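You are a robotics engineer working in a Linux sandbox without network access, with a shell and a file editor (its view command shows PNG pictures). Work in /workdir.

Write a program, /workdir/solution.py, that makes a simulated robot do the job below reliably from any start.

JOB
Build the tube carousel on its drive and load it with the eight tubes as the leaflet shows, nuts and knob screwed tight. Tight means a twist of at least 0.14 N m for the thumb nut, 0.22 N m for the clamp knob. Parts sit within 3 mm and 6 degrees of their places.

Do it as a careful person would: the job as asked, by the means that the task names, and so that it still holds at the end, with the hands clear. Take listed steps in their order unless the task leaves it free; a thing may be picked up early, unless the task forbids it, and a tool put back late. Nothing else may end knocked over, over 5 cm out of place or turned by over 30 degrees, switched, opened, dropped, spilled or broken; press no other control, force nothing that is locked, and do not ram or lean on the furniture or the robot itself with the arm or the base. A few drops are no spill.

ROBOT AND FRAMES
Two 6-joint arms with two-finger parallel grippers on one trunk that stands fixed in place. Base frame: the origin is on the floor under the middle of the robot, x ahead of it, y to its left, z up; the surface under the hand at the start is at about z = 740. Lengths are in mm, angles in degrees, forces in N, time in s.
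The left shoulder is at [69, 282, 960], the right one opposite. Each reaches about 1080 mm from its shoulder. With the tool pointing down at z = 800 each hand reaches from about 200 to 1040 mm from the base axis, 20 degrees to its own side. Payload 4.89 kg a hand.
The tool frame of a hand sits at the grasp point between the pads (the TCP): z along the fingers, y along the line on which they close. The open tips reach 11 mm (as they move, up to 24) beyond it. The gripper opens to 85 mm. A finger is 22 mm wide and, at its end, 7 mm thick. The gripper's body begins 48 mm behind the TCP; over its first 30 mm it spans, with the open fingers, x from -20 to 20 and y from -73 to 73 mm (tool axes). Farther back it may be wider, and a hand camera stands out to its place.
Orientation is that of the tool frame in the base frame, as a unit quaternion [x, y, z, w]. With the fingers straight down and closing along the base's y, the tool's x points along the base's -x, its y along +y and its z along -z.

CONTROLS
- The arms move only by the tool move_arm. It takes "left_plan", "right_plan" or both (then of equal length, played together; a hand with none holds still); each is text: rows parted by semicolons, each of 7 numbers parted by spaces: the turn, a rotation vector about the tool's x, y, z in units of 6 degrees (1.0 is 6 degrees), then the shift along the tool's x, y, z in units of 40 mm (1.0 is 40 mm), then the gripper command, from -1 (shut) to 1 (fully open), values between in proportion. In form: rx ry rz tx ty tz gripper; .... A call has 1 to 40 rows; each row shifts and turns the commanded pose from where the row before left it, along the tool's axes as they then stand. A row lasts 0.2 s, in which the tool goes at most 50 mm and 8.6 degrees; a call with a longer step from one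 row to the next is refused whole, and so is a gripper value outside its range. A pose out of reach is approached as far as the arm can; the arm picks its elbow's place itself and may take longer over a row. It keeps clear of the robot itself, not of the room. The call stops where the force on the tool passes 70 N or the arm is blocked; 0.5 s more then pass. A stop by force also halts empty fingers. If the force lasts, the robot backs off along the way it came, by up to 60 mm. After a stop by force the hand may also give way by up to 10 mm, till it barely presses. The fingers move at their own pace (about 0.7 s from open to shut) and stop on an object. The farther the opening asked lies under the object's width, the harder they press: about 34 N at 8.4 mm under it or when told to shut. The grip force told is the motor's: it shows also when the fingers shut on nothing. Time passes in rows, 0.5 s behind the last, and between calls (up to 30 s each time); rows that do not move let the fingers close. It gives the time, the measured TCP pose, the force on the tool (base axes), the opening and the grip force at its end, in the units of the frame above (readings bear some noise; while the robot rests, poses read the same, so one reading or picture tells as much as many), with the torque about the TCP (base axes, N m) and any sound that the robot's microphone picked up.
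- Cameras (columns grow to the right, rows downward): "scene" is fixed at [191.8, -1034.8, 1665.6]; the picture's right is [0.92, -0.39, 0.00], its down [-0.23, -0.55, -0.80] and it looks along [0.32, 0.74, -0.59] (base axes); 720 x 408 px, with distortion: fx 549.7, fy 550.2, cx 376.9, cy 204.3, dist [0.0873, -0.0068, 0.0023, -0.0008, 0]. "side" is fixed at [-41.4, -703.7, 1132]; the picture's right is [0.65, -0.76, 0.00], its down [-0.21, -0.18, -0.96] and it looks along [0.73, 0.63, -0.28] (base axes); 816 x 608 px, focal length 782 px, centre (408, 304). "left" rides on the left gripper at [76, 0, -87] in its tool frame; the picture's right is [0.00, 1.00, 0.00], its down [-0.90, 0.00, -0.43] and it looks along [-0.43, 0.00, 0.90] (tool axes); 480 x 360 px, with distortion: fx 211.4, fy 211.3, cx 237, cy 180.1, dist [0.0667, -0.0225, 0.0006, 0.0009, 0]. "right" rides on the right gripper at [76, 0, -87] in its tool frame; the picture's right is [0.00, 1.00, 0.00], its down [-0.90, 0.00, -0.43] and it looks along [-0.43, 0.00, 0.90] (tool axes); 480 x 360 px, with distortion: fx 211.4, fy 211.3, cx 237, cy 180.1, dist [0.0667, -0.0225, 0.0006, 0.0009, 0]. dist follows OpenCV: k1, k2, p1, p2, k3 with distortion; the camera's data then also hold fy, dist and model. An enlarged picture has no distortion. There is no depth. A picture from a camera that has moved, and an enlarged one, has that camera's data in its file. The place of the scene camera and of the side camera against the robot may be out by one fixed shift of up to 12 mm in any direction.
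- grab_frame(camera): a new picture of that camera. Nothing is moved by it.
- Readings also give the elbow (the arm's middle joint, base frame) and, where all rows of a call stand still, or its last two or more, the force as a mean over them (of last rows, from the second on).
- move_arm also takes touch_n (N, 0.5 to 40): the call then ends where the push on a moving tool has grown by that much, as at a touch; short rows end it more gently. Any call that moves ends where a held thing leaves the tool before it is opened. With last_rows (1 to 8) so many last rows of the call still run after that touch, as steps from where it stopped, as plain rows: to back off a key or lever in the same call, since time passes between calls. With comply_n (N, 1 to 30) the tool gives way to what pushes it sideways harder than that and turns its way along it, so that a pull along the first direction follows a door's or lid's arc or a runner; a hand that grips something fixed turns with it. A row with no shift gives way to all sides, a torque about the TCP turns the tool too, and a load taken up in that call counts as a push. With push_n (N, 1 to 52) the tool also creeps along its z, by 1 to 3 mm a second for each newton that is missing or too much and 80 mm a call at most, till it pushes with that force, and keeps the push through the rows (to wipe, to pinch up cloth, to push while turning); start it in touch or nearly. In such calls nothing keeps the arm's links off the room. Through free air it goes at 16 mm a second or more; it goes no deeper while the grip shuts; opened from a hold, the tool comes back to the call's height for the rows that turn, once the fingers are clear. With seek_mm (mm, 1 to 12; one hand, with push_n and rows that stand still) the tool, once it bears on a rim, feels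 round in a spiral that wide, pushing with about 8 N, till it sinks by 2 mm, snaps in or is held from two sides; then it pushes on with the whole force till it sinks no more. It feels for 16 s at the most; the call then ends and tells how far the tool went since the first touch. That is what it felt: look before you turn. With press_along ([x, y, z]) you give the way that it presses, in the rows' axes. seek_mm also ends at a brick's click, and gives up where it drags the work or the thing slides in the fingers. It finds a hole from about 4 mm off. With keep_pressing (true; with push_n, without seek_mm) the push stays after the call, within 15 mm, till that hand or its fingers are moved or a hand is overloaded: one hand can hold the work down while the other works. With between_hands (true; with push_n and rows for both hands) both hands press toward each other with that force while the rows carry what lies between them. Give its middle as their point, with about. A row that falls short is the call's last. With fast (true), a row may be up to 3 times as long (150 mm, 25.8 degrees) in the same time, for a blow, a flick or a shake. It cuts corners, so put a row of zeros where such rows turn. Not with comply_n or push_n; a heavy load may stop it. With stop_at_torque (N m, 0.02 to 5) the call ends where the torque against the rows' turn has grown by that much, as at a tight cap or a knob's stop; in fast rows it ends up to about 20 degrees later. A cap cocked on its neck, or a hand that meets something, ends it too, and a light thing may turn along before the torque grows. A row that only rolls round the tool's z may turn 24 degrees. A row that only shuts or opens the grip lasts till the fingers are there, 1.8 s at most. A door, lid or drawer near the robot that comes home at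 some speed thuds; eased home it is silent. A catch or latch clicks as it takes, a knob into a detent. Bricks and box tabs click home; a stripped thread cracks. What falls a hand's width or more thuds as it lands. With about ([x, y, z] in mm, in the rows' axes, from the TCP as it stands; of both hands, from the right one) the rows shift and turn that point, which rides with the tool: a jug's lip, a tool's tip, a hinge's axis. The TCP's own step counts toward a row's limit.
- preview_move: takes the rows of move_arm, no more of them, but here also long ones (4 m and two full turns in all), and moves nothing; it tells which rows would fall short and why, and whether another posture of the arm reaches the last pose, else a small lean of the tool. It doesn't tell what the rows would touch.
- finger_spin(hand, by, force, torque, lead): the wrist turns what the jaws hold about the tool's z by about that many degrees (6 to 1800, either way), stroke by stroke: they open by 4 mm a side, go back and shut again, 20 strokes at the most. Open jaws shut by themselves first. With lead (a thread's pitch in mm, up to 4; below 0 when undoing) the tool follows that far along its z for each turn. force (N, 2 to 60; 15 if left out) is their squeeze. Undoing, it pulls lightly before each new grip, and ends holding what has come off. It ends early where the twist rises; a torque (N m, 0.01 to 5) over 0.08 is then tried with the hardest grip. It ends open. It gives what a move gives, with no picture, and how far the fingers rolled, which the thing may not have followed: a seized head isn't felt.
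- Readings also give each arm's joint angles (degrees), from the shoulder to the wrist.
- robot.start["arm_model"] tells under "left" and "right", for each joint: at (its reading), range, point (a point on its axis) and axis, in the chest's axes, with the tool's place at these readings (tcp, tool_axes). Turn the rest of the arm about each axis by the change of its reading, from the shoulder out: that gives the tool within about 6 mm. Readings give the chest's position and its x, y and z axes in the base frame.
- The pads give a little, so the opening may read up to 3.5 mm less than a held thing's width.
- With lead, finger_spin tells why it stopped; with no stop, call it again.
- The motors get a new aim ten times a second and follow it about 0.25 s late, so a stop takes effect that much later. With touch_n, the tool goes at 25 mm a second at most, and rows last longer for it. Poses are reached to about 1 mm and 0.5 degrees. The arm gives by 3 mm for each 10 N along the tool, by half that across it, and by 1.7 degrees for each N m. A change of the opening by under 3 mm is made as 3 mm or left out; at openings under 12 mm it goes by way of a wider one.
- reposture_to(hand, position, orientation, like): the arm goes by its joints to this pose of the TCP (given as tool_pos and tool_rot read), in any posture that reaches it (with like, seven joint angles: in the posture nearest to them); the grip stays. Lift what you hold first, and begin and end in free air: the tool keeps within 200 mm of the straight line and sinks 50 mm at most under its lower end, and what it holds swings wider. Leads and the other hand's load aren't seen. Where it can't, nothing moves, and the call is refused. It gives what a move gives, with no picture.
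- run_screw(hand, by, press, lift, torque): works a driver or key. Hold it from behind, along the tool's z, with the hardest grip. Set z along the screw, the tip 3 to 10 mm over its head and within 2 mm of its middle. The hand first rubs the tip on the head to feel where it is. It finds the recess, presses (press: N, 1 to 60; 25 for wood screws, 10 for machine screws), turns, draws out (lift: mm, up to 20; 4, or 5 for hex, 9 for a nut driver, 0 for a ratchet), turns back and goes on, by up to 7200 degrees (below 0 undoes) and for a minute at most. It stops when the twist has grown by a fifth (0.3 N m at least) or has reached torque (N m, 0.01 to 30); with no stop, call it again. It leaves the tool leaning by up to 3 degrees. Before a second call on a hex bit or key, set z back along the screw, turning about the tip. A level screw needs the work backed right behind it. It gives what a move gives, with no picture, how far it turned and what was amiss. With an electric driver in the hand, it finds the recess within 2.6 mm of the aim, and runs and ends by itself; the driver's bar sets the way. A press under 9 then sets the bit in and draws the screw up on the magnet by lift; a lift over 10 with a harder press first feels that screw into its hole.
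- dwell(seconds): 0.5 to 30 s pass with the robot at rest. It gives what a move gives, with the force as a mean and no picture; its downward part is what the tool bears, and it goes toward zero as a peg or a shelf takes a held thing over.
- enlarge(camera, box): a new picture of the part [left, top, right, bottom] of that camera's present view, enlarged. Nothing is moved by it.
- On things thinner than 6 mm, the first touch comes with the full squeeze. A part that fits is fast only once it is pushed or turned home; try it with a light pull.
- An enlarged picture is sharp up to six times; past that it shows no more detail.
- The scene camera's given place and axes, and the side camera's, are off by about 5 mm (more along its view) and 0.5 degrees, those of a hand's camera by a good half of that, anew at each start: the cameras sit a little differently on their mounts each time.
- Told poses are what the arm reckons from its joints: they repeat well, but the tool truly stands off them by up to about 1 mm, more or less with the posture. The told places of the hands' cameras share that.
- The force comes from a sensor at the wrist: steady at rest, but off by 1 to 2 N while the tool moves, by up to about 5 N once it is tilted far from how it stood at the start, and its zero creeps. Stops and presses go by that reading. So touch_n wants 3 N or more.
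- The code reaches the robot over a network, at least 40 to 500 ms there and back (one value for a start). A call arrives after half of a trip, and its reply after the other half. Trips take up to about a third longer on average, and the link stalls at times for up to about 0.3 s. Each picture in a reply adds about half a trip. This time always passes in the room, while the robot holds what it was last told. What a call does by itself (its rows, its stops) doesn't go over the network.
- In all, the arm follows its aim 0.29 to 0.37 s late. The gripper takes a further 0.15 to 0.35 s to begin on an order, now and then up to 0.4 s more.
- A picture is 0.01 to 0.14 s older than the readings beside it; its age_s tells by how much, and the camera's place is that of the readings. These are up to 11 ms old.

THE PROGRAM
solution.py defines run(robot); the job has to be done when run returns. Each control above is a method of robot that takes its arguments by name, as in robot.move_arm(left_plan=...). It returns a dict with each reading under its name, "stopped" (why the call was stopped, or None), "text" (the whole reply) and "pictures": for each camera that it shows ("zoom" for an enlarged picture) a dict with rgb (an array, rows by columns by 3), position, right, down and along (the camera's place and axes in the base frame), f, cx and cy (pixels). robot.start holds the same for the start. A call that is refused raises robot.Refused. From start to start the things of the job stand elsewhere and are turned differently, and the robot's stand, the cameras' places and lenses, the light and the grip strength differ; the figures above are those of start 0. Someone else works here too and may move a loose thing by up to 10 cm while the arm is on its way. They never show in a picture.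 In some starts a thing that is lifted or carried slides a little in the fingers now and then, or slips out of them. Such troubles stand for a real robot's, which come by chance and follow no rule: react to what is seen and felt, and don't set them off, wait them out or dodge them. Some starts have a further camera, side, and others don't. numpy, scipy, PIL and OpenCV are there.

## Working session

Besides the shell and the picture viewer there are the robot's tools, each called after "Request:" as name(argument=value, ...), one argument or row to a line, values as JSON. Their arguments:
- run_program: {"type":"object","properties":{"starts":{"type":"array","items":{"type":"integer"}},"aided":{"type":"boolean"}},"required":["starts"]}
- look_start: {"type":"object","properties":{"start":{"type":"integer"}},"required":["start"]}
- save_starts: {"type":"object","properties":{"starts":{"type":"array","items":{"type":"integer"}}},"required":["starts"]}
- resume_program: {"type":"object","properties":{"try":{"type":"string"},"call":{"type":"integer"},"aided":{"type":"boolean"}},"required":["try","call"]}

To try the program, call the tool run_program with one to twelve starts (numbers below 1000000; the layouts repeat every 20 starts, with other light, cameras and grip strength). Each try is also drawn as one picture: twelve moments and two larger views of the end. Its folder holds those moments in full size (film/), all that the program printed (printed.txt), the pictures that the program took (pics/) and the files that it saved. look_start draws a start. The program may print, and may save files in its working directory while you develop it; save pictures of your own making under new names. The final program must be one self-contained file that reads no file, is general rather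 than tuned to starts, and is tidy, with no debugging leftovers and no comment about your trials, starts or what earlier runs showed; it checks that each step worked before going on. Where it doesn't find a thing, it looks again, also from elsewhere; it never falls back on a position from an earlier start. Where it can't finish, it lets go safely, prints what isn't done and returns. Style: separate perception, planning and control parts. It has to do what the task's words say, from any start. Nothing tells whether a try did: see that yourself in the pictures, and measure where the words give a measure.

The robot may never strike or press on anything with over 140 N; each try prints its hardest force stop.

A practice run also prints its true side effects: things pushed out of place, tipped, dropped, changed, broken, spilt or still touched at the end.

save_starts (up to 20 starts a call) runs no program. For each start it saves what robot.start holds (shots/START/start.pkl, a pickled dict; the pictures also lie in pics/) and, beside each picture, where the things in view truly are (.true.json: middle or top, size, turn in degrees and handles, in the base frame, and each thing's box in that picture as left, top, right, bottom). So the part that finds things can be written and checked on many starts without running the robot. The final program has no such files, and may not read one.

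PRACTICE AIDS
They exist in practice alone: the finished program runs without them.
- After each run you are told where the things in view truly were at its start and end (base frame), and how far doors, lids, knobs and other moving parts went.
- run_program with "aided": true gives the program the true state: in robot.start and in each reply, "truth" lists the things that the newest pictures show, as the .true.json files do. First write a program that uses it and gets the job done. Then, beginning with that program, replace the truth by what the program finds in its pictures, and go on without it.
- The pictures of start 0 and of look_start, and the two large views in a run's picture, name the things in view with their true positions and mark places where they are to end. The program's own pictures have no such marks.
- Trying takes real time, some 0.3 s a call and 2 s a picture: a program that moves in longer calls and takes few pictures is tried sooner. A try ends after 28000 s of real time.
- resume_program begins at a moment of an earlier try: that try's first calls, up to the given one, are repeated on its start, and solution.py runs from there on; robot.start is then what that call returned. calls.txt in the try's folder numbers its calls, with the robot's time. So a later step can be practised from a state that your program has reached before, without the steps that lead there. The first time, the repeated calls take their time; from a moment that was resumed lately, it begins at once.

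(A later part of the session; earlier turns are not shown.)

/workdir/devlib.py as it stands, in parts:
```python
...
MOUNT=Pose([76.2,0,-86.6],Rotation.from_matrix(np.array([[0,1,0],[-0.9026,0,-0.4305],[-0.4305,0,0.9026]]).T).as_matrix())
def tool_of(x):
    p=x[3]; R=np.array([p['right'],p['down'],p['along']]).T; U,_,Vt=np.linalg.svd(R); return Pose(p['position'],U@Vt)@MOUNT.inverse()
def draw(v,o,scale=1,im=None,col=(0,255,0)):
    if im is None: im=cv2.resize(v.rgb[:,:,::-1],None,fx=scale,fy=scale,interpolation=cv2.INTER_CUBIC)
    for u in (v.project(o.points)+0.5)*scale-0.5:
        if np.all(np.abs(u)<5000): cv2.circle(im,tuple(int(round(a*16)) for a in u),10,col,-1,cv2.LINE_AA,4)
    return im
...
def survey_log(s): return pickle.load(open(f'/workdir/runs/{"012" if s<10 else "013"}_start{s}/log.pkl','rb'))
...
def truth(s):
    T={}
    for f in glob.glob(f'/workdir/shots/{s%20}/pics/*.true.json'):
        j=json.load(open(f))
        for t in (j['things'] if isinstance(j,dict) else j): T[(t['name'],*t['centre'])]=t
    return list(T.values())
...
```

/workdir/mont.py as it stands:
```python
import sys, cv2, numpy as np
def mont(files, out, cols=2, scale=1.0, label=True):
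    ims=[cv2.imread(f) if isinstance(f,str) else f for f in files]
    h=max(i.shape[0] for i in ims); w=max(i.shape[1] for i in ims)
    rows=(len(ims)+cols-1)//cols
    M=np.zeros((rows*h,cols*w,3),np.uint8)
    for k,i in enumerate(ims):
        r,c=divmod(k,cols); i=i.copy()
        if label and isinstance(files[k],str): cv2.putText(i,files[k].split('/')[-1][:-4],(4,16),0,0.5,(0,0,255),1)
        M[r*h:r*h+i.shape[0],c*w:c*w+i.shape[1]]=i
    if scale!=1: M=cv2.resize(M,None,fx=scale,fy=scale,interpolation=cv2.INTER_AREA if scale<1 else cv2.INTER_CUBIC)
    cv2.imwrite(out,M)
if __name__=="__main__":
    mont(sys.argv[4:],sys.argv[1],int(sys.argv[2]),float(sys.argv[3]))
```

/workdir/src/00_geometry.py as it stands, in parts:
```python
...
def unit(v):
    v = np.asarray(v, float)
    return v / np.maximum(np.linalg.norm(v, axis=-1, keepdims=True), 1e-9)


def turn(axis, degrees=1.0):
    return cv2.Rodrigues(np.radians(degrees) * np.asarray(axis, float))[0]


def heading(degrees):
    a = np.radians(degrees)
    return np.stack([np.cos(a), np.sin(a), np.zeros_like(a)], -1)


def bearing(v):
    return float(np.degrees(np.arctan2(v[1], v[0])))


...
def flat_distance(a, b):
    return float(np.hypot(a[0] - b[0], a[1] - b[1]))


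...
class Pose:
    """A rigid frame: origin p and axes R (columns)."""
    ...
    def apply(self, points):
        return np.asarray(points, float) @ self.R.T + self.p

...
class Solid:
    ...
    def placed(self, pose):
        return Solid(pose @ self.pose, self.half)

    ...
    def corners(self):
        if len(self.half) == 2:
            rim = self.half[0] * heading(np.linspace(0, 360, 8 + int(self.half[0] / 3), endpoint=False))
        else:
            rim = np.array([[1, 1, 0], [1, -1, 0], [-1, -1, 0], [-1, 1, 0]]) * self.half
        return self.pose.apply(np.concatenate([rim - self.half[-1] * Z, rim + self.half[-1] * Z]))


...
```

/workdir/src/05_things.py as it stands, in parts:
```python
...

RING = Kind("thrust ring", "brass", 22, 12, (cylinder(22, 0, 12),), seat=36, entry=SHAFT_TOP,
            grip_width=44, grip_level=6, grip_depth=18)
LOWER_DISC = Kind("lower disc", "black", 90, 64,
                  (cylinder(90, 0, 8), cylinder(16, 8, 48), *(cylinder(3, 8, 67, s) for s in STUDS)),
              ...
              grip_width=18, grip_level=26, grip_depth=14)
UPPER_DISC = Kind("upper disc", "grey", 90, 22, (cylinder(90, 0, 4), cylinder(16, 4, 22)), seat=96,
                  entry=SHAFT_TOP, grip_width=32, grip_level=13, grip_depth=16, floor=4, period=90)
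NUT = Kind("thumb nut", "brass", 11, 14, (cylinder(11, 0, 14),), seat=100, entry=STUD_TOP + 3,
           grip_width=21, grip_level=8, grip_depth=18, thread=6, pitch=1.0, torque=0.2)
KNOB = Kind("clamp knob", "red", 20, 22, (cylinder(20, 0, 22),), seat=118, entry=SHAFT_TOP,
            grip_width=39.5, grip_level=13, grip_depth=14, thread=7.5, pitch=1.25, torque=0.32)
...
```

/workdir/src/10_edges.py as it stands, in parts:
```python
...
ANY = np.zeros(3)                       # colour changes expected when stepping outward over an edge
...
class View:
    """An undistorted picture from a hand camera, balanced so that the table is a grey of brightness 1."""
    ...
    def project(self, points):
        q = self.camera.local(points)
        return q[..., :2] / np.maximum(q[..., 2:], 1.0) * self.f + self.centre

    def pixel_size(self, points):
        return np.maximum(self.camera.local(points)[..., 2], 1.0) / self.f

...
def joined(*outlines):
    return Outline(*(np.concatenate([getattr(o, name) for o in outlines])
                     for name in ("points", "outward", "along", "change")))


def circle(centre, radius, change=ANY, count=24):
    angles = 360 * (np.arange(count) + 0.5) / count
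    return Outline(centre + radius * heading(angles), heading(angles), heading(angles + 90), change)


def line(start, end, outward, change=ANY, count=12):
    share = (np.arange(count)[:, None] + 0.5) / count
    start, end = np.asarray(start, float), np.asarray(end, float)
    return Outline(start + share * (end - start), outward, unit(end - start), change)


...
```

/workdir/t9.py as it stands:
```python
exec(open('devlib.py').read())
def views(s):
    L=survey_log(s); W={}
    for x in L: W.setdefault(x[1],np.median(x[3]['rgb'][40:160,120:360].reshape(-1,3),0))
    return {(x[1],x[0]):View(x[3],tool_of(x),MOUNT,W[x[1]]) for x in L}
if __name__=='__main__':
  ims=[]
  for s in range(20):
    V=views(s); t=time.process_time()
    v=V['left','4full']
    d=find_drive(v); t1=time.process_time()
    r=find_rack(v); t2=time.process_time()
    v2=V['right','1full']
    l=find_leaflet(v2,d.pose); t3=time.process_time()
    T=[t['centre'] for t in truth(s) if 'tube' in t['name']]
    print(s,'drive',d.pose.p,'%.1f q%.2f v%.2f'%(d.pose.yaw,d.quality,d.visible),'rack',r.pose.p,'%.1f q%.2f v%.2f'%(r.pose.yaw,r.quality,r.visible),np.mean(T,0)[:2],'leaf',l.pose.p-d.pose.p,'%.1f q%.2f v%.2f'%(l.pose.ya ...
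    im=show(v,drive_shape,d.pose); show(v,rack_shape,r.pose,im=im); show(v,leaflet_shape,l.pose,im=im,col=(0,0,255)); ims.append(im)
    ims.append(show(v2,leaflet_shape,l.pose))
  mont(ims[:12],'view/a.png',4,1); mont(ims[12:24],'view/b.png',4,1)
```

View /workdir/view/a.png

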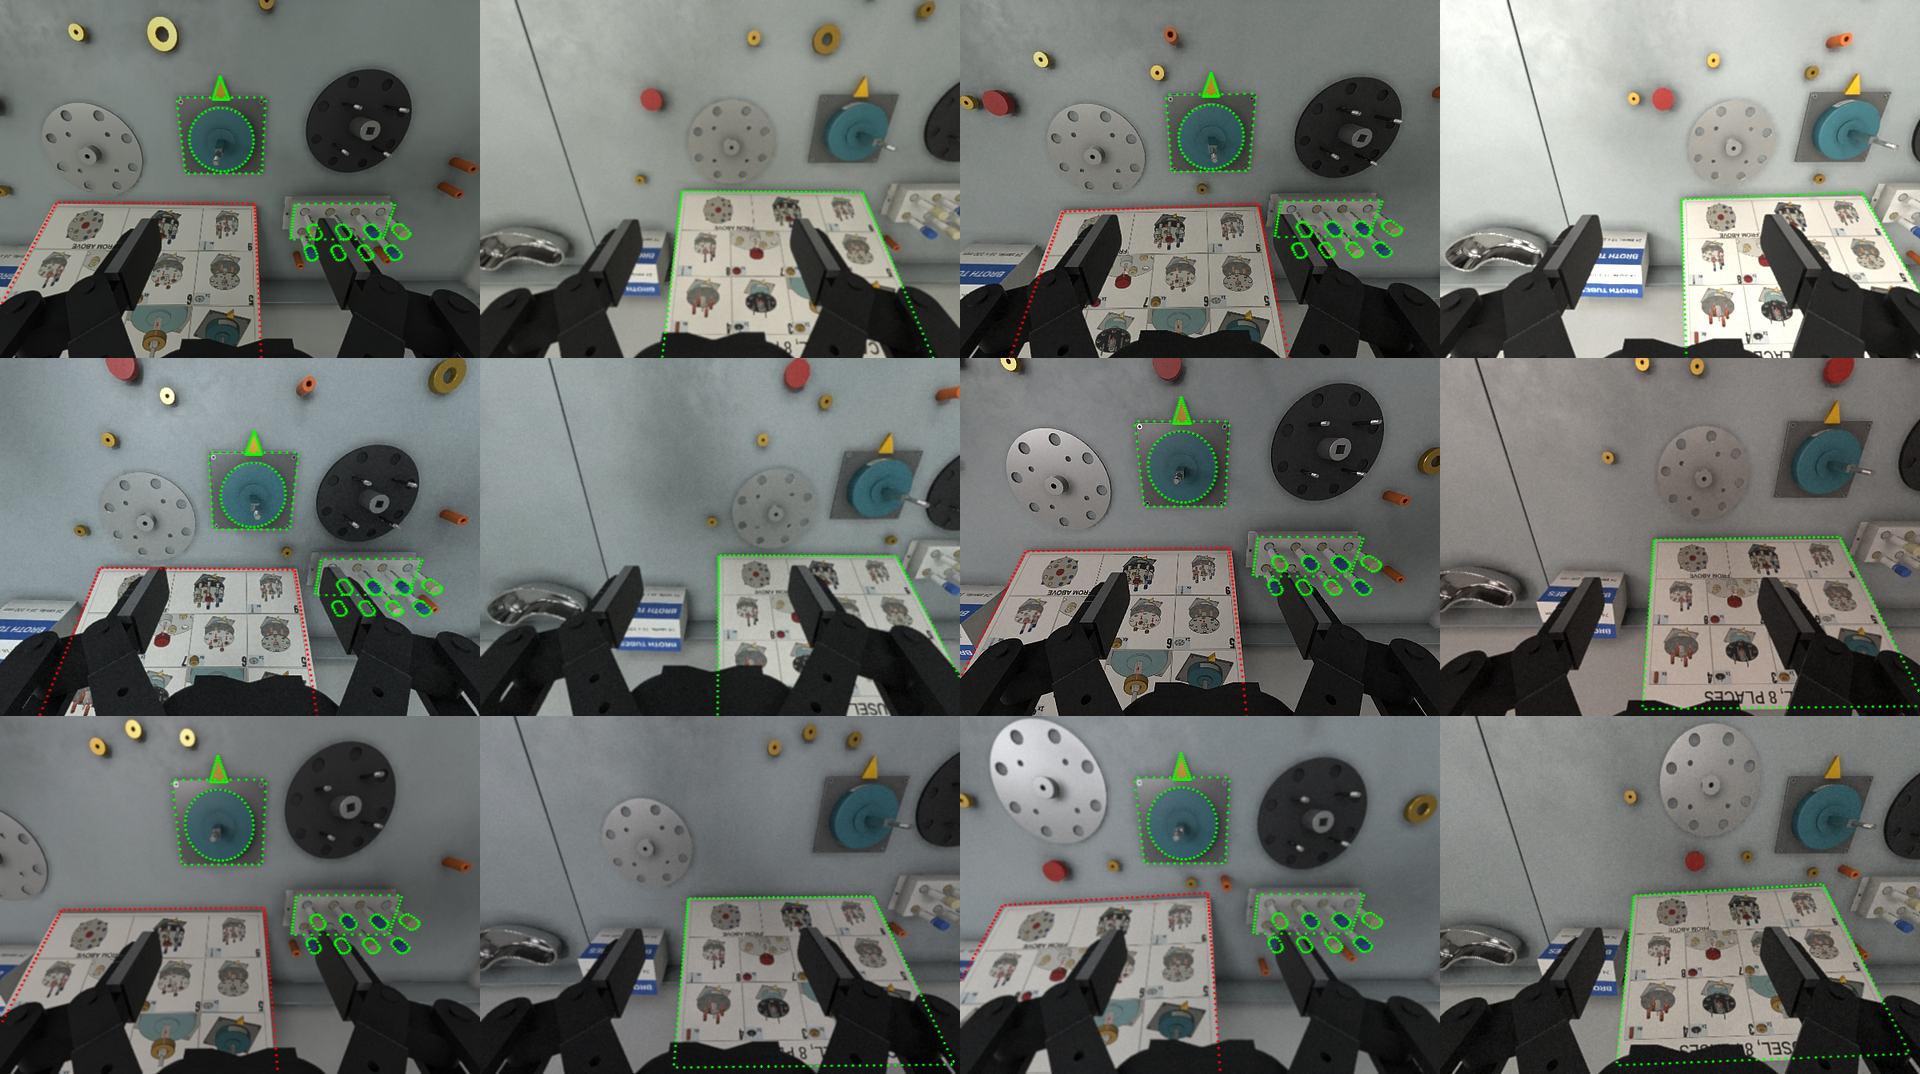

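```bash
cd /workdir && cat > t10.py <<'EOF'
exec(open('t9.py').read().split("if __name__")[0])
ims=[]
for s in (0,1,3,17,9,14,7,19):
    V=views(s)
    T=np.mean([t['centre'] for t in truth(s) if 'tube' in t['name']],0); T[2]=740
    for k in (('left','2full'),('right','2full')):
        v=V[k]
        o=joined(line(T+(210,-1000,0),T+(210,367,0),X,ANY,120),line(T+(-400,367,0),T+(210,367,0),X,ANY,60),line(T+(75,-1000,0),T+(75,-620,0),X,ANY,40),line(T+(75,-620,0),T+(210,-620,0),X,ANY,20))
        im=draw(v,o); cv2.putText(im,str(s),(5,20),0,.7,(0,0,255),2); ims.append(im)
mont(ims,'view/a.png',4,1)
EOF
python3 t10.py
```

```text
(no output)
```

View /workdir/view/a.png

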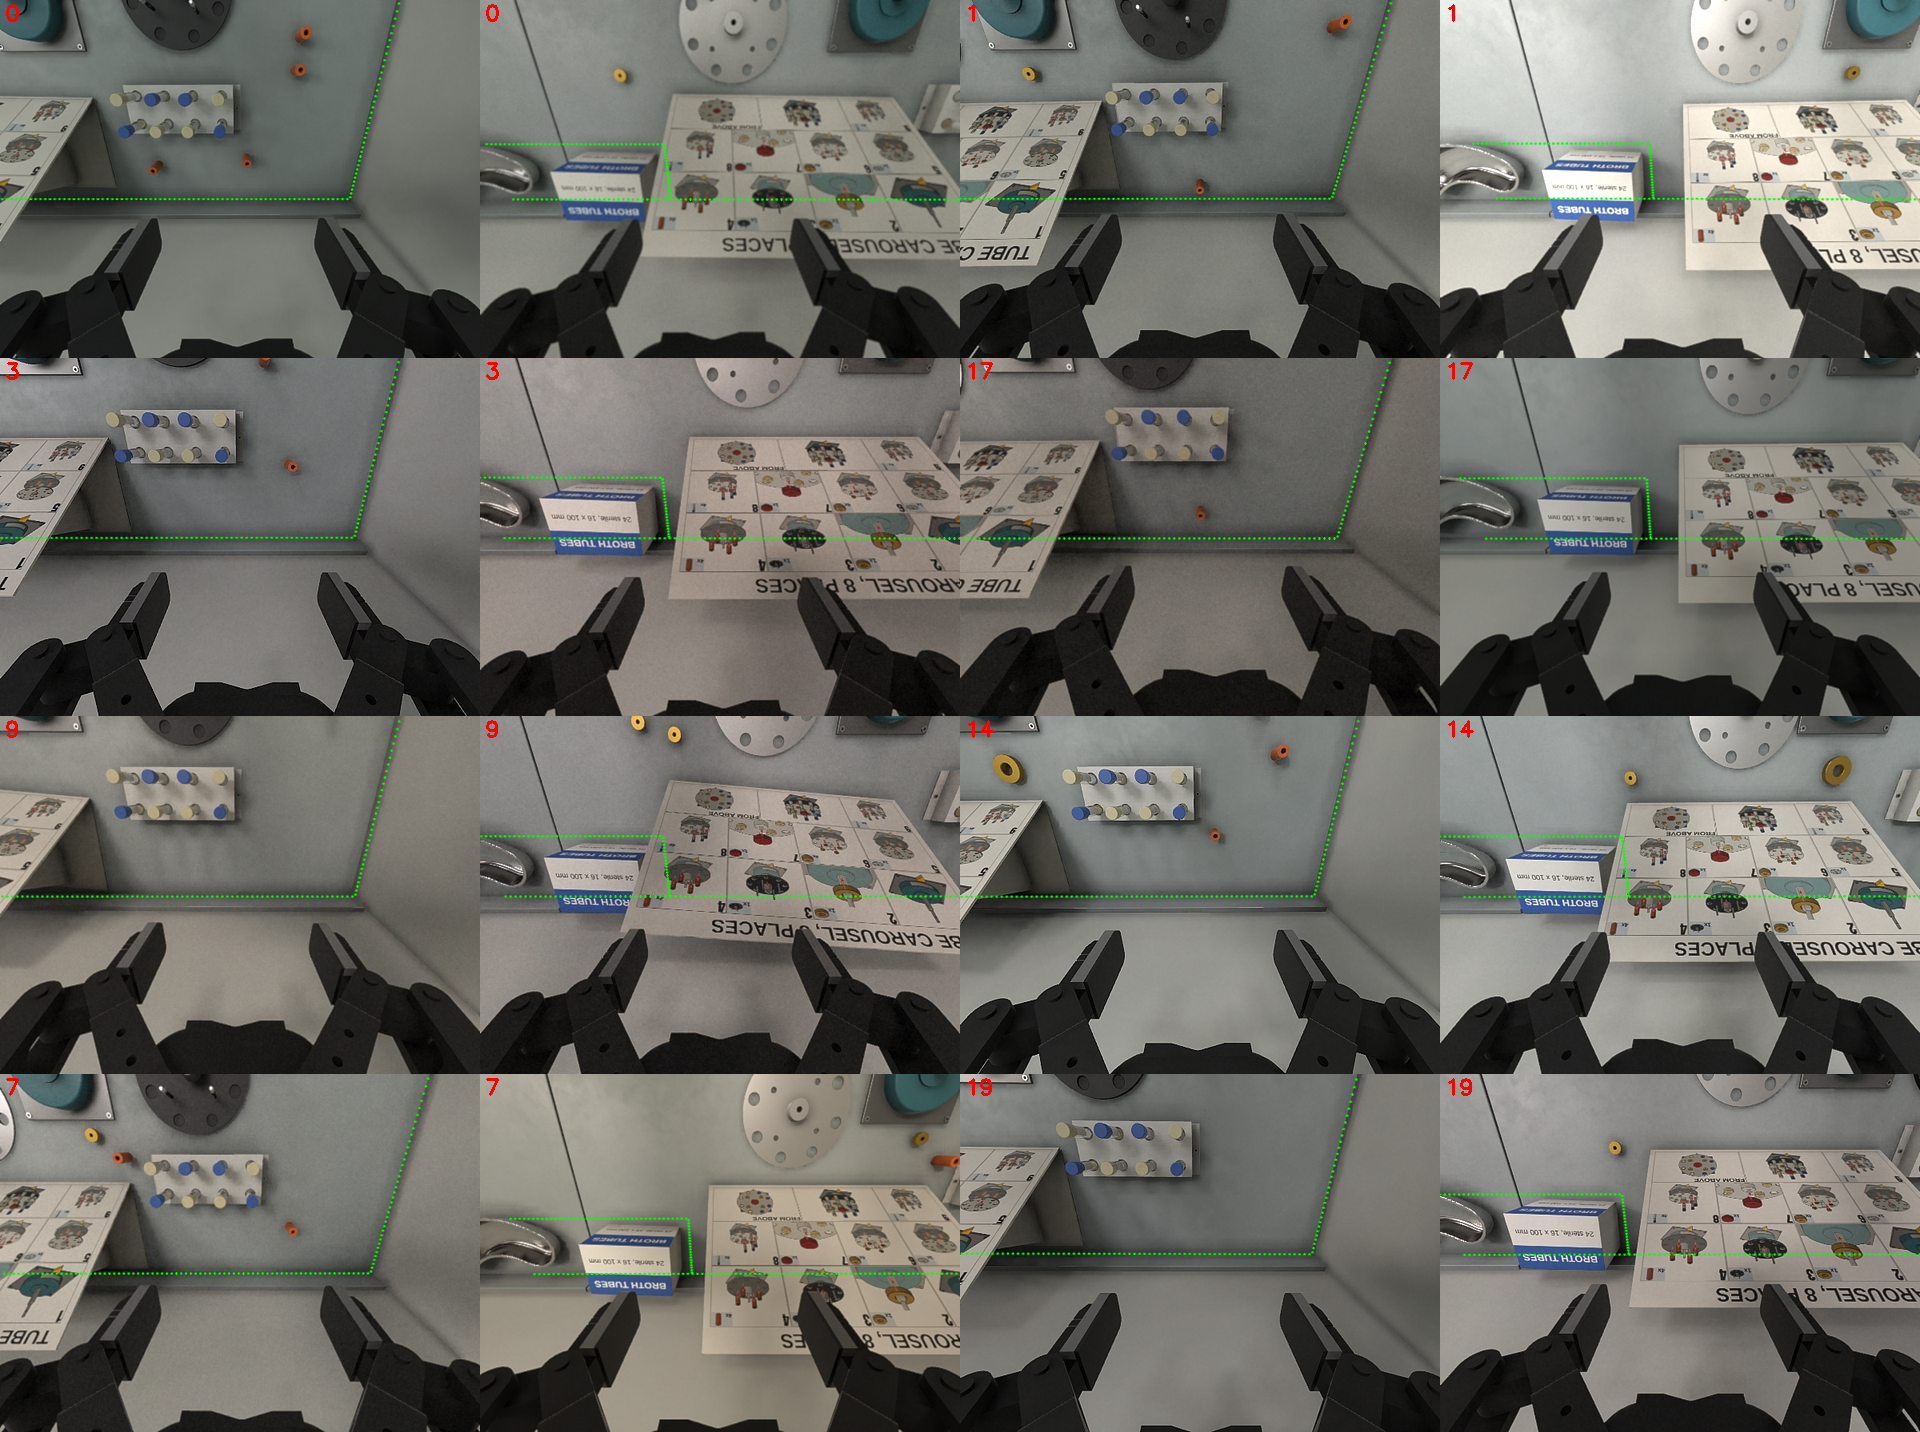

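```bash
cd /workdir && cat > t10.py <<'EOF'
exec(open('t9.py').read().split("if __name__")[0])
im=np.full((1000,1400,3),255,np.uint8)
def px(p): return (int(700-p[1]),int(450-p[0]))
cols={'thrust ring':(0,200,200),'spacer':(0,100,255),'thumb nut':(0,150,0),'clamp knob':(0,0,255),'lower disc':(0,0,0),'upper disc':(160,160,160)}
for s in range(20):
    TT=truth(s)
    T=np.mean([t['centre'] for t in TT if 'tube' in t['name']],0)-(165,235,0)
    n={}
    for t in TT:
        if t['name'] in cols:
            p=np.array(t['centre'])-T; cv2.circle(im,px(p),int(t['size'][0]/2),cols[t['name']],1); n[t['name']]=n.get(t['name'],0)+1
            cv2.putText(im,str(s),px(p),0,.35,cols[t['name']])
    print(s,T[:2],n)
cv2.rectangle(im,px((-70,-75)),px((70,75)),(255,0,0)); cv2.rectangle(im,px((120,125)),px((210,345)),(255,0,0)); cv2.line(im,px((375,-700)),px((375,602)),(255,0,0)); cv2.line(im,px((-440,602)),px((375,602)),(255,0,0));cv2.line(im,px((-440,602)),px((-440,-700)),(255,0,0)); cv2.line(im,px((165,75)),px((165,-345)),(255,0,255))
for x in range(-400,401,100): cv2.putText(im,str(x),px((x,700)),0,.4,(0,0,0))
for y in range(-600,601,100): cv2.putText(im,str(y),px((430,y)),0,.4,(0,0,0))
cv2.imwrite('view/a.png',im)
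EOF
python3 t10.py
```

```text
0 [664. -10.] {'thrust ring': 1, 'lower disc': 1, 'upper disc': 1, 'spacer': 4, 'thumb nut': 1}
1 [664.  40.] {'thrust ring': 1, 'lower disc': 1, 'upper disc': 1, 'spacer': 4, 'thumb nut': 1}
2 [664.  40.] {'thrust ring': 1, 'lower disc': 1, 'upper disc': 1, 'spacer': 4, 'thumb nut': 1}
3 [614. -10.] {'thrust ring': 1, 'lower disc': 1, 'upper disc': 1, 'spacer': 4, 'thumb nut': 1}
4 [614. -10.] {'thrust ring': 1, 'lower disc': 1, 'upper disc': 1, 'spacer': 4, 'thumb nut': 1}
5 [614. -10.] {'thrust ring': 1, 'lower disc': 1, 'upper disc': 1, 'spacer': 4, 'thumb nut': 1}
6 [614. -10.] {'thrust ring': 1, 'lower disc': 1, 'upper disc': 1, 'spacer': 4, 'thumb nut': 1}
7 [664.  40.] {'thrust ring': 1, 'lower disc': 1, 'upper disc': 1, 'spacer': 4, 'thumb nut': 1}
8 [664. -10.] {'thrust ring': 1, 'lower disc': 1, 'upper disc': 1, 'spacer': 4, 'thumb nut': 1}
9 [614. -10.] {'thrust ring': 1, 'lower disc': 1, 'upper disc': 1, 'spacer': 4, 'thumb nut': 1}
10 [614. -10.] {'thrust ring': 1, 'lower disc': 1, 'upper disc': 1, 'spacer': 4, 'thumb nut': 1}
11 [664. -10.] {'thrust ring': 1, 'lower disc': 1, 'upper disc': 1, 'spacer': 4, 'thumb nut': 1}
12 [614. -10.] {'thrust ring': 1, 'lower disc': 1, 'upper disc': 1, 'spacer': 4, 'thumb nut': 1}
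13 [614. -10.] {'thrust ring': 1, 'lower disc': 1, 'upper disc': 1, 'spacer': 4, 'thumb nut': 1}
14 [614. -10.] {'thrust ring': 1, 'lower disc': 1, 'upper disc': 1, 'spacer': 4, 'thumb nut': 1}
15 [614. -10.] {'thrust ring': 1, 'lower disc': 1, 'upper disc': 1, 'spacer': 4, 'thumb nut': 1}
16 [664.  40.] {'thrust ring': 1, 'lower disc': 1, 'upper disc': 1, 'spacer': 4, 'thumb nut': 1}
17 [614.  40.] {'thrust ring': 1, 'lower disc': 1, 'upper disc': 1, 'spacer': 4, 'thumb nut': 1}
18 [614. -10.] {'thrust ring': 1, 'lower disc': 1, 'upper disc': 1, 'spacer': 4, 'thumb nut': 1}
19 [614. -10.] {'thrust ring': 1, 'lower disc': 1, 'upper disc': 1, 'spacer': 4, 'thumb nut': 1}
```

View /workdir/view/a.png

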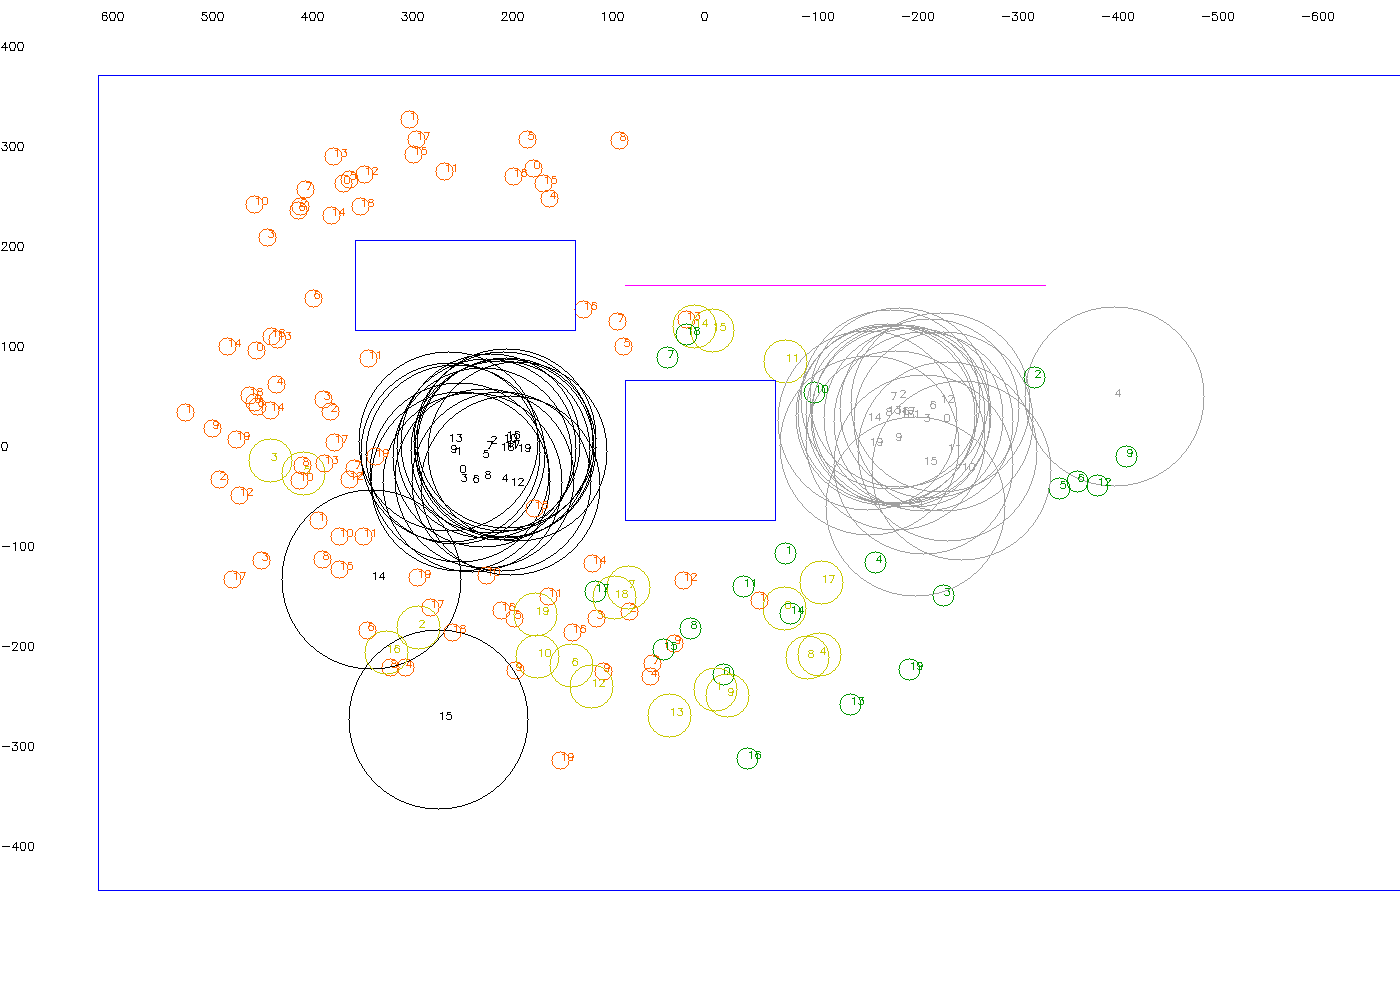

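```bash
cd /workdir && df -h . | tail -1 && ls runs/011_start0 runs/011_start0/pics | head -30 && cat > src/07_body.py <<'EOF'
# ======================================================================================
# THE ROBOT'S BODY
# ======================================================================================

SIDES = {"left": 1, "right": -1}
WIDE_OPEN = 85.0
PAD_HALF = 11.0
CAMERA = Pose((76.2, 0, -86.6), turn(Y, -25.5) @ turn(Z, 90))        # nominal, in the tool's frame
ROLL_LIMIT = 170.0
UPPER_ARM, FOREARM = 425.0, 392.0
HOUSING = np.array([[0, 0, -100, 39], [0, 0, -130, 41], [0, 0, -160, 43], [0, 0, -195, 46], [80, 0, -101, 27],
                    [55, 0, -118, 22], [-42, 0, -100, 22]], float)   # balls: middle and radius


def tip_reach(opening):
    """How far the finger tips lie beyond the TCP."""
    return 23.7 - 12.7 * ((opening - 15) / 70) ** 2


def gripper_solids(opening):
    """The pads, the links behind them and the palm, in the tool's frame."""
    tip, inner = tip_reach(opening), opening / 2
    finger = [((-PAD_HALF, inner, tip - 20), (PAD_HALF, inner + 7.5, tip)),
              ((-PAD_HALF, inner, tip - 38), (PAD_HALF, inner + 13, tip - 20)),
              ((-15, inner + 1, tip - 56), (15, inner + 30, tip - 38)),
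              ((-20, 10, -95), (20, 62 + opening / 6.5, tip - 56))]
    mirrored = [((a[0], -b[1], a[2]), (b[0], -a[1], b[2])) for a, b in finger]
    return [box(*corners) for corners in finger + mirrored] + [box((-30, -38, -95), (30, 38, -48))]


class Arm:
    """Where an arm's joints lie for a pose of its tool, with the elbow up."""

    def __init__(self, side, tool):
        sign = SIDES[side]
        shoulder = np.array([60, 420 * sign, 960.0])
        wrist = tool.p - 242 * tool.axis
        span = max(flat_distance(wrist, shoulder), 135.0)
        self.bearing = bearing(wrist - shoulder) + sign * np.degrees(np.arcsin(134 / span))
        inward = heading(self.bearing - 90 * sign)
        outward = sign * unit(np.cross(inward, tool.axis))
        self.roll = np.degrees(np.arctan2(-outward @ tool.R[:, 1], -outward @ tool.R[:, 0]))
        end = wrist - 100 * outward - 127 * inward
        length, ahead = np.linalg.norm(end - shoulder), unit(end - shoulder)
        self.possible = (220 < length < UPPER_ARM + FOREARM - 15 and span > 240 and abs(self.roll) < ROLL_LIMIT
                         and abs(inward @ tool.axis) < 0.88)
        along = min((UPPER_ARM ** 2 - FOREARM ** 2 + length ** 2) / (2 * length), UPPER_ARM)
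        self.elbow = shoulder + along * ahead + np.sqrt(UPPER_ARM ** 2 - along ** 2) * sign * np.cross(inward, ahead)
        joints = np.array([wrist, wrist - 100 * outward, end + 63 * inward, end, self.elbow])
        forearm = np.linspace(end, self.elbow, 8)[1:-1]
        self.balls = np.concatenate([np.c_[joints, [62, 62, 55, 62, 70]], np.c_[forearm, [45] * 6]])


EOF
cat > t10.py <<'EOF'
exec(open('devlib.py').read())
print(CAMERA.R, MOUNT.R)
for run in ('012_start0','008_start0','011_start0'):
    L=pickle.load(open(f'runs/{run}/log.pkl','rb'))
    for x in L[::9]:
        a=Arm(x[1],tool_of(x)); print(x[0],x[1],a.elbow,x[2][x[1]+'_elbow'],'%.1f'%a.roll,x[2][x[1]+'_joint angles'][-1],a.possible,x[2][x[1]+'_width'])
for n in ('open','w22','profile'):
    d=pickle.load(open(f'runs/008_start0/{n}.pkl','rb')); print(n,type(d),[type(e) for e in d] if not isinstance(d,dict) else d.keys())
EOF
python3 t10.py
```

```text
/dev/vda        252G  2.3G   79G   3% /
runs/011_start0:
calls.txt
film
film.png
log.pkl
pics
printed.txt
solution.py

runs/011_start0/pics:
207_zoom.json
207_zoom.png
212_zoom.json
212_zoom.png
214_zoom.json
214_zoom.png
218_zoom.json
218_zoom.png
219_zoom.json
219_zoom.png
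221_zoom.json
221_zoom.png
222_zoom.json
222_zoom.png
224_zoom.json
224_zoom.png
228_zoom.json
228_zoom.png
235_zoom.json
235_zoom.png
[[ 0.   -0.9  -0.43]
 [ 1.    0.    0.  ]
 [ 0.   -0.43  0.9 ]] [[ 0.   -0.9  -0.43]
 [ 1.    0.    0.  ]
 [ 0.   -0.43  0.9 ]]
0full left [-105.44  393.62 1350.55] [-105.0, 390.8, 1351.0] -7.7 -7.6 True 85.2
1a left [ 140.93  422.55 1377.2 ] [142.0, 419.0, 1377.1] -4.5 -4.4 True 85.2
2b left [ 359.86  433.46 1260.88] [359.9, 430.1, 1260.8] -3.3 -3.2 True 85.2
3c left [ 332.48  385.26 1284.3 ] [333.0, 382.1, 1283.9] -33.5 -33.5 True 85.2
sp left [ 311.26  317.92 1287.21] [310.7, 314.0, 1287.0] 21.3 21.4 True 18.0
stud right [ 286.01 -316.83 1304.81] [284.8, -313.8, 1304.1] -23.6 23.6 True 84.8
stud right [ 261.54 -333.71 1324.07] [260.9, -331.0, 1324.2] -22.2 22.1 True 22.0
s right [ 276.73 -327.97 1313.8 ] [276.0, -325.1, 1314.0] -164.6 164.5 True 29.6
k right [ 298.46 -311.82 1294.74] [298.0, -309.1, 1295.0] -165.0 165.0 True 47.6
open <class 'tuple'> [<class 'dict'>, <class 'list'>, <class 'list'>]
w22 <class 'tuple'> [<class 'dict'>, <class 'list'>, <class 'list'>]
profile <class 'tuple'> [<class 'dict'>, <class 'list'>, <class 'list'>]
```

```bash
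cd /workdir && cat > t10.py <<'EOF'
exec(open('devlib.py').read())
def wire(v,solids,scale=1,im=None,col=(0,255,0)):
    if im is None: im=cv2.resize(v.rgb[:,:,::-1],None,fx=scale,fy=scale,interpolation=cv2.INTER_CUBIC)
    for s in solids:
        h=cv2.convexHull(np.clip((v.project(s.corners())+.5)*scale,-20000,20000).astype(np.int32)); cv2.polylines(im,[h],True,col,1)
    return im
ims=[]
for n,w in (('open',85),('w22',22),('profile',22)):
    p,pos,q=pickle.load(open(f'runs/008_start0/{n}.pkl','rb'))
    tool=Pose(pos,Rotation.from_quat(q).as_matrix()); cam=Pose(p['position'],np.array([p['right'],p['down'],p['along']]).T)
    v=View(p,Pose(),cam,[100]*3)
    im=wire(v,[s.placed(tool) for s in gripper_solids(w)])
    for b in HOUSING:
        c=tool.apply(b[:3]); cv2.circle(im,tuple(v.project(c).astype(int)),int(b[3]/v.pixel_size(c)),(0,0,255))
    ims.append(cv2.resize(im,(816,608)))
x=survey_log(1)[0]; v=View(x[3],tool_of(x),MOUNT,[100]*3)
ims.append(cv2.resize(wire(v,[s.placed(v.tool) for s in gripper_solids(85)],2),(816,608)))
mont(ims,'view/a.png',2,1)
for run in ('008_start0','009_start0','010_start0','011_start0'):
    L=pickle.load(open(f'runs/{run}/log.pkl','rb'))
    print(run,[(i,x[0],round(x[3]['f']),x[2][x[1]+'_width']) for i,x in enumerate(L)])
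EOF
python3 t10.py
```

```text
008_start0 [(0, 'sp', 532, 18.0), (1, 'sp', 532, 17.6), (2, 'sp', 531, 17.6), (3, 'sp', 531, 16.8), (4, 'spacers', 301, 85.2), (5, 'up0', 218, 32.0), (6, 'up1', 218, 32.0), (7, 'up2', 218, 32.0), (8, 'up3', 218, 84.8), (9, 'stud', 1059, 84.8), (10, 'stud', 1060, 84.8), (11, 'stud', 1060, 84.8), (12, 'stud', 1059, 84.8), (13, 'shaft', 1054, 84.8)]
009_start0 [(0, 'up1', 218, 32.0), (1, 'up2', 218, 32.0), (2, 'up3', 218, 85.2), (3, 'stud', 1059, 85.2), (4, 'stud', 1061, 85.2), (5, 'stud', 1061, 85.2), (6, 'stud', 1058, 85.2), (7, 'shaft', 1053, 85.2), (8, 'nut', 635, 40.4), (9, 'nutheld', 849, 21.2), (10, 'nutover', 848, 20.4), (11, 'nutdown', 850, 20.4)]
010_start0 [(0, 'spin', 848, 31.2), (1, 'spin', 848, 31.6), (2, 'spin', 849, 31.6), (3, 'spin', 850, 31.6)]
011_start0 [(0, 'stud', 844, 22.0), (1, 'nutover', 848, 22.0), (2, 'nutdown', 850, 22.0), (3, 's', 848, 29.2), (4, 's', 848, 29.6), (5, 's', 848, 29.6), (6, 's', 850, 28.8), (7, 's', 849, 28.8), (8, 's', 850, 29.6), (9, 's', 850, 29.6), (10, 's', 850, 29.6), (11, 'knob', 634, 60.4), (12, 'knobheld', 533, 39.6), (13, 'knobover', 533, 40.0), (14, 'knobdown', 533, 39.6), (15, 'k', 533, 46.8), (16, 'k', 533, 47.6), (17, 'k', 533, 47.6), (18, 'k', 533, 47.6), (19, 'k', 534, 46.8), (20, 'k', 534, 46.8), (21, 'k', 534, 47.6), (22, 'k', 534, 46.8), (23, 'all', 218, 85.2)]
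```

View /workdir/view/a.png

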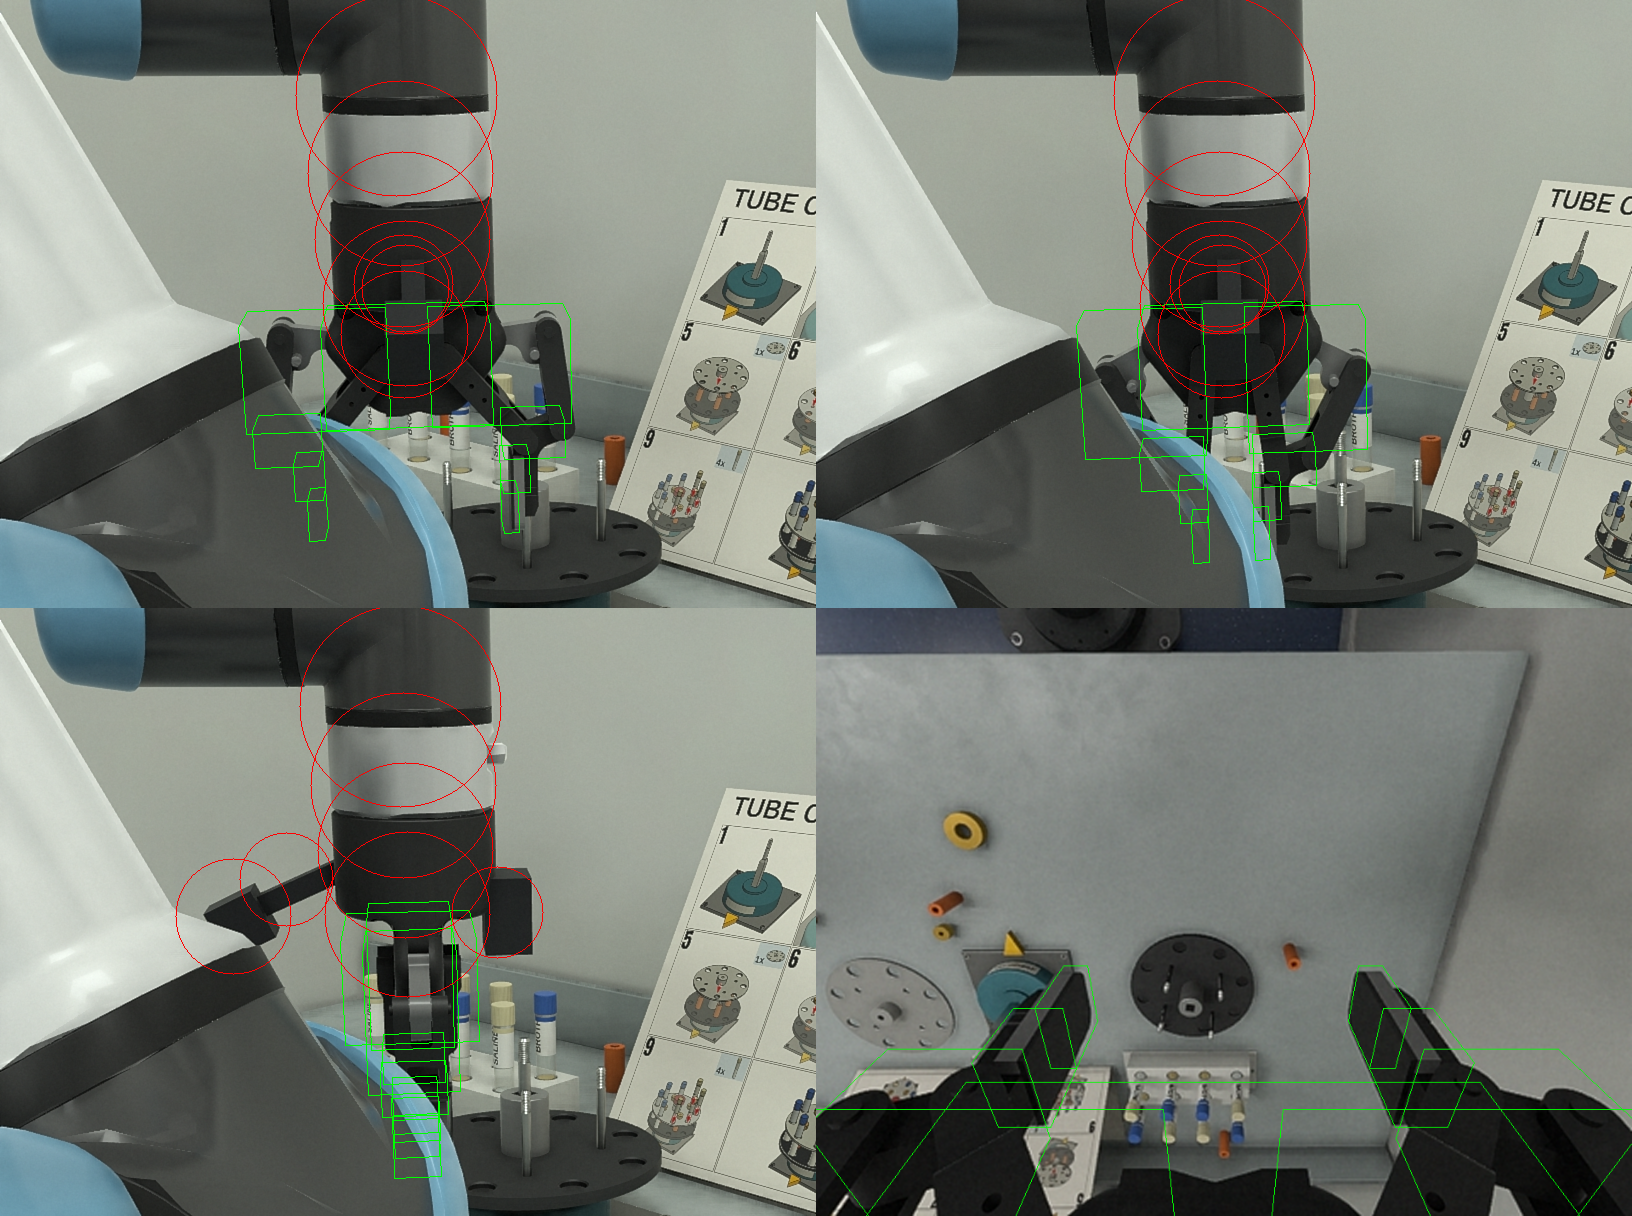

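```bash
cd /workdir && sed -i 's/box((-30, -38, -95), (30, 38, -48))/box((-20, -38, -95), (20, 38, -48))/' src/07_body.py && cat >> devlib.py <<'EOF'
def wire(v,solids,scale=1,im=None,col=(0,255,0)):
    if im is None: im=cv2.resize(v.rgb[:,:,::-1],None,fx=scale,fy=scale,interpolation=cv2.INTER_CUBIC)
    for s in solids:
        h=cv2.convexHull(np.clip((v.project(s.corners())+.5)*scale,-20000,20000).astype(np.int32)); cv2.polylines(im,[h],True,col,1)
    return im
def oldlog(run): return pickle.load(open(f'/workdir/runs/{run}/log.pkl','rb'))
EOF
cat > t10.py <<'EOF'
exec(open('devlib.py').read())
A,B,C=oldlog('008_start0'),oldlog('009_start0'),oldlog('011_start0')
mont([x[3]['rgb'][:,:,::-1] for x in (A[0],A[1],A[5],A[6],B[8],B[9],B[10],B[11],C[11],C[12],C[13],C[14])],'view/a.png',4,1)
EOF
python3 t10.py
```

```text
(no output)
```

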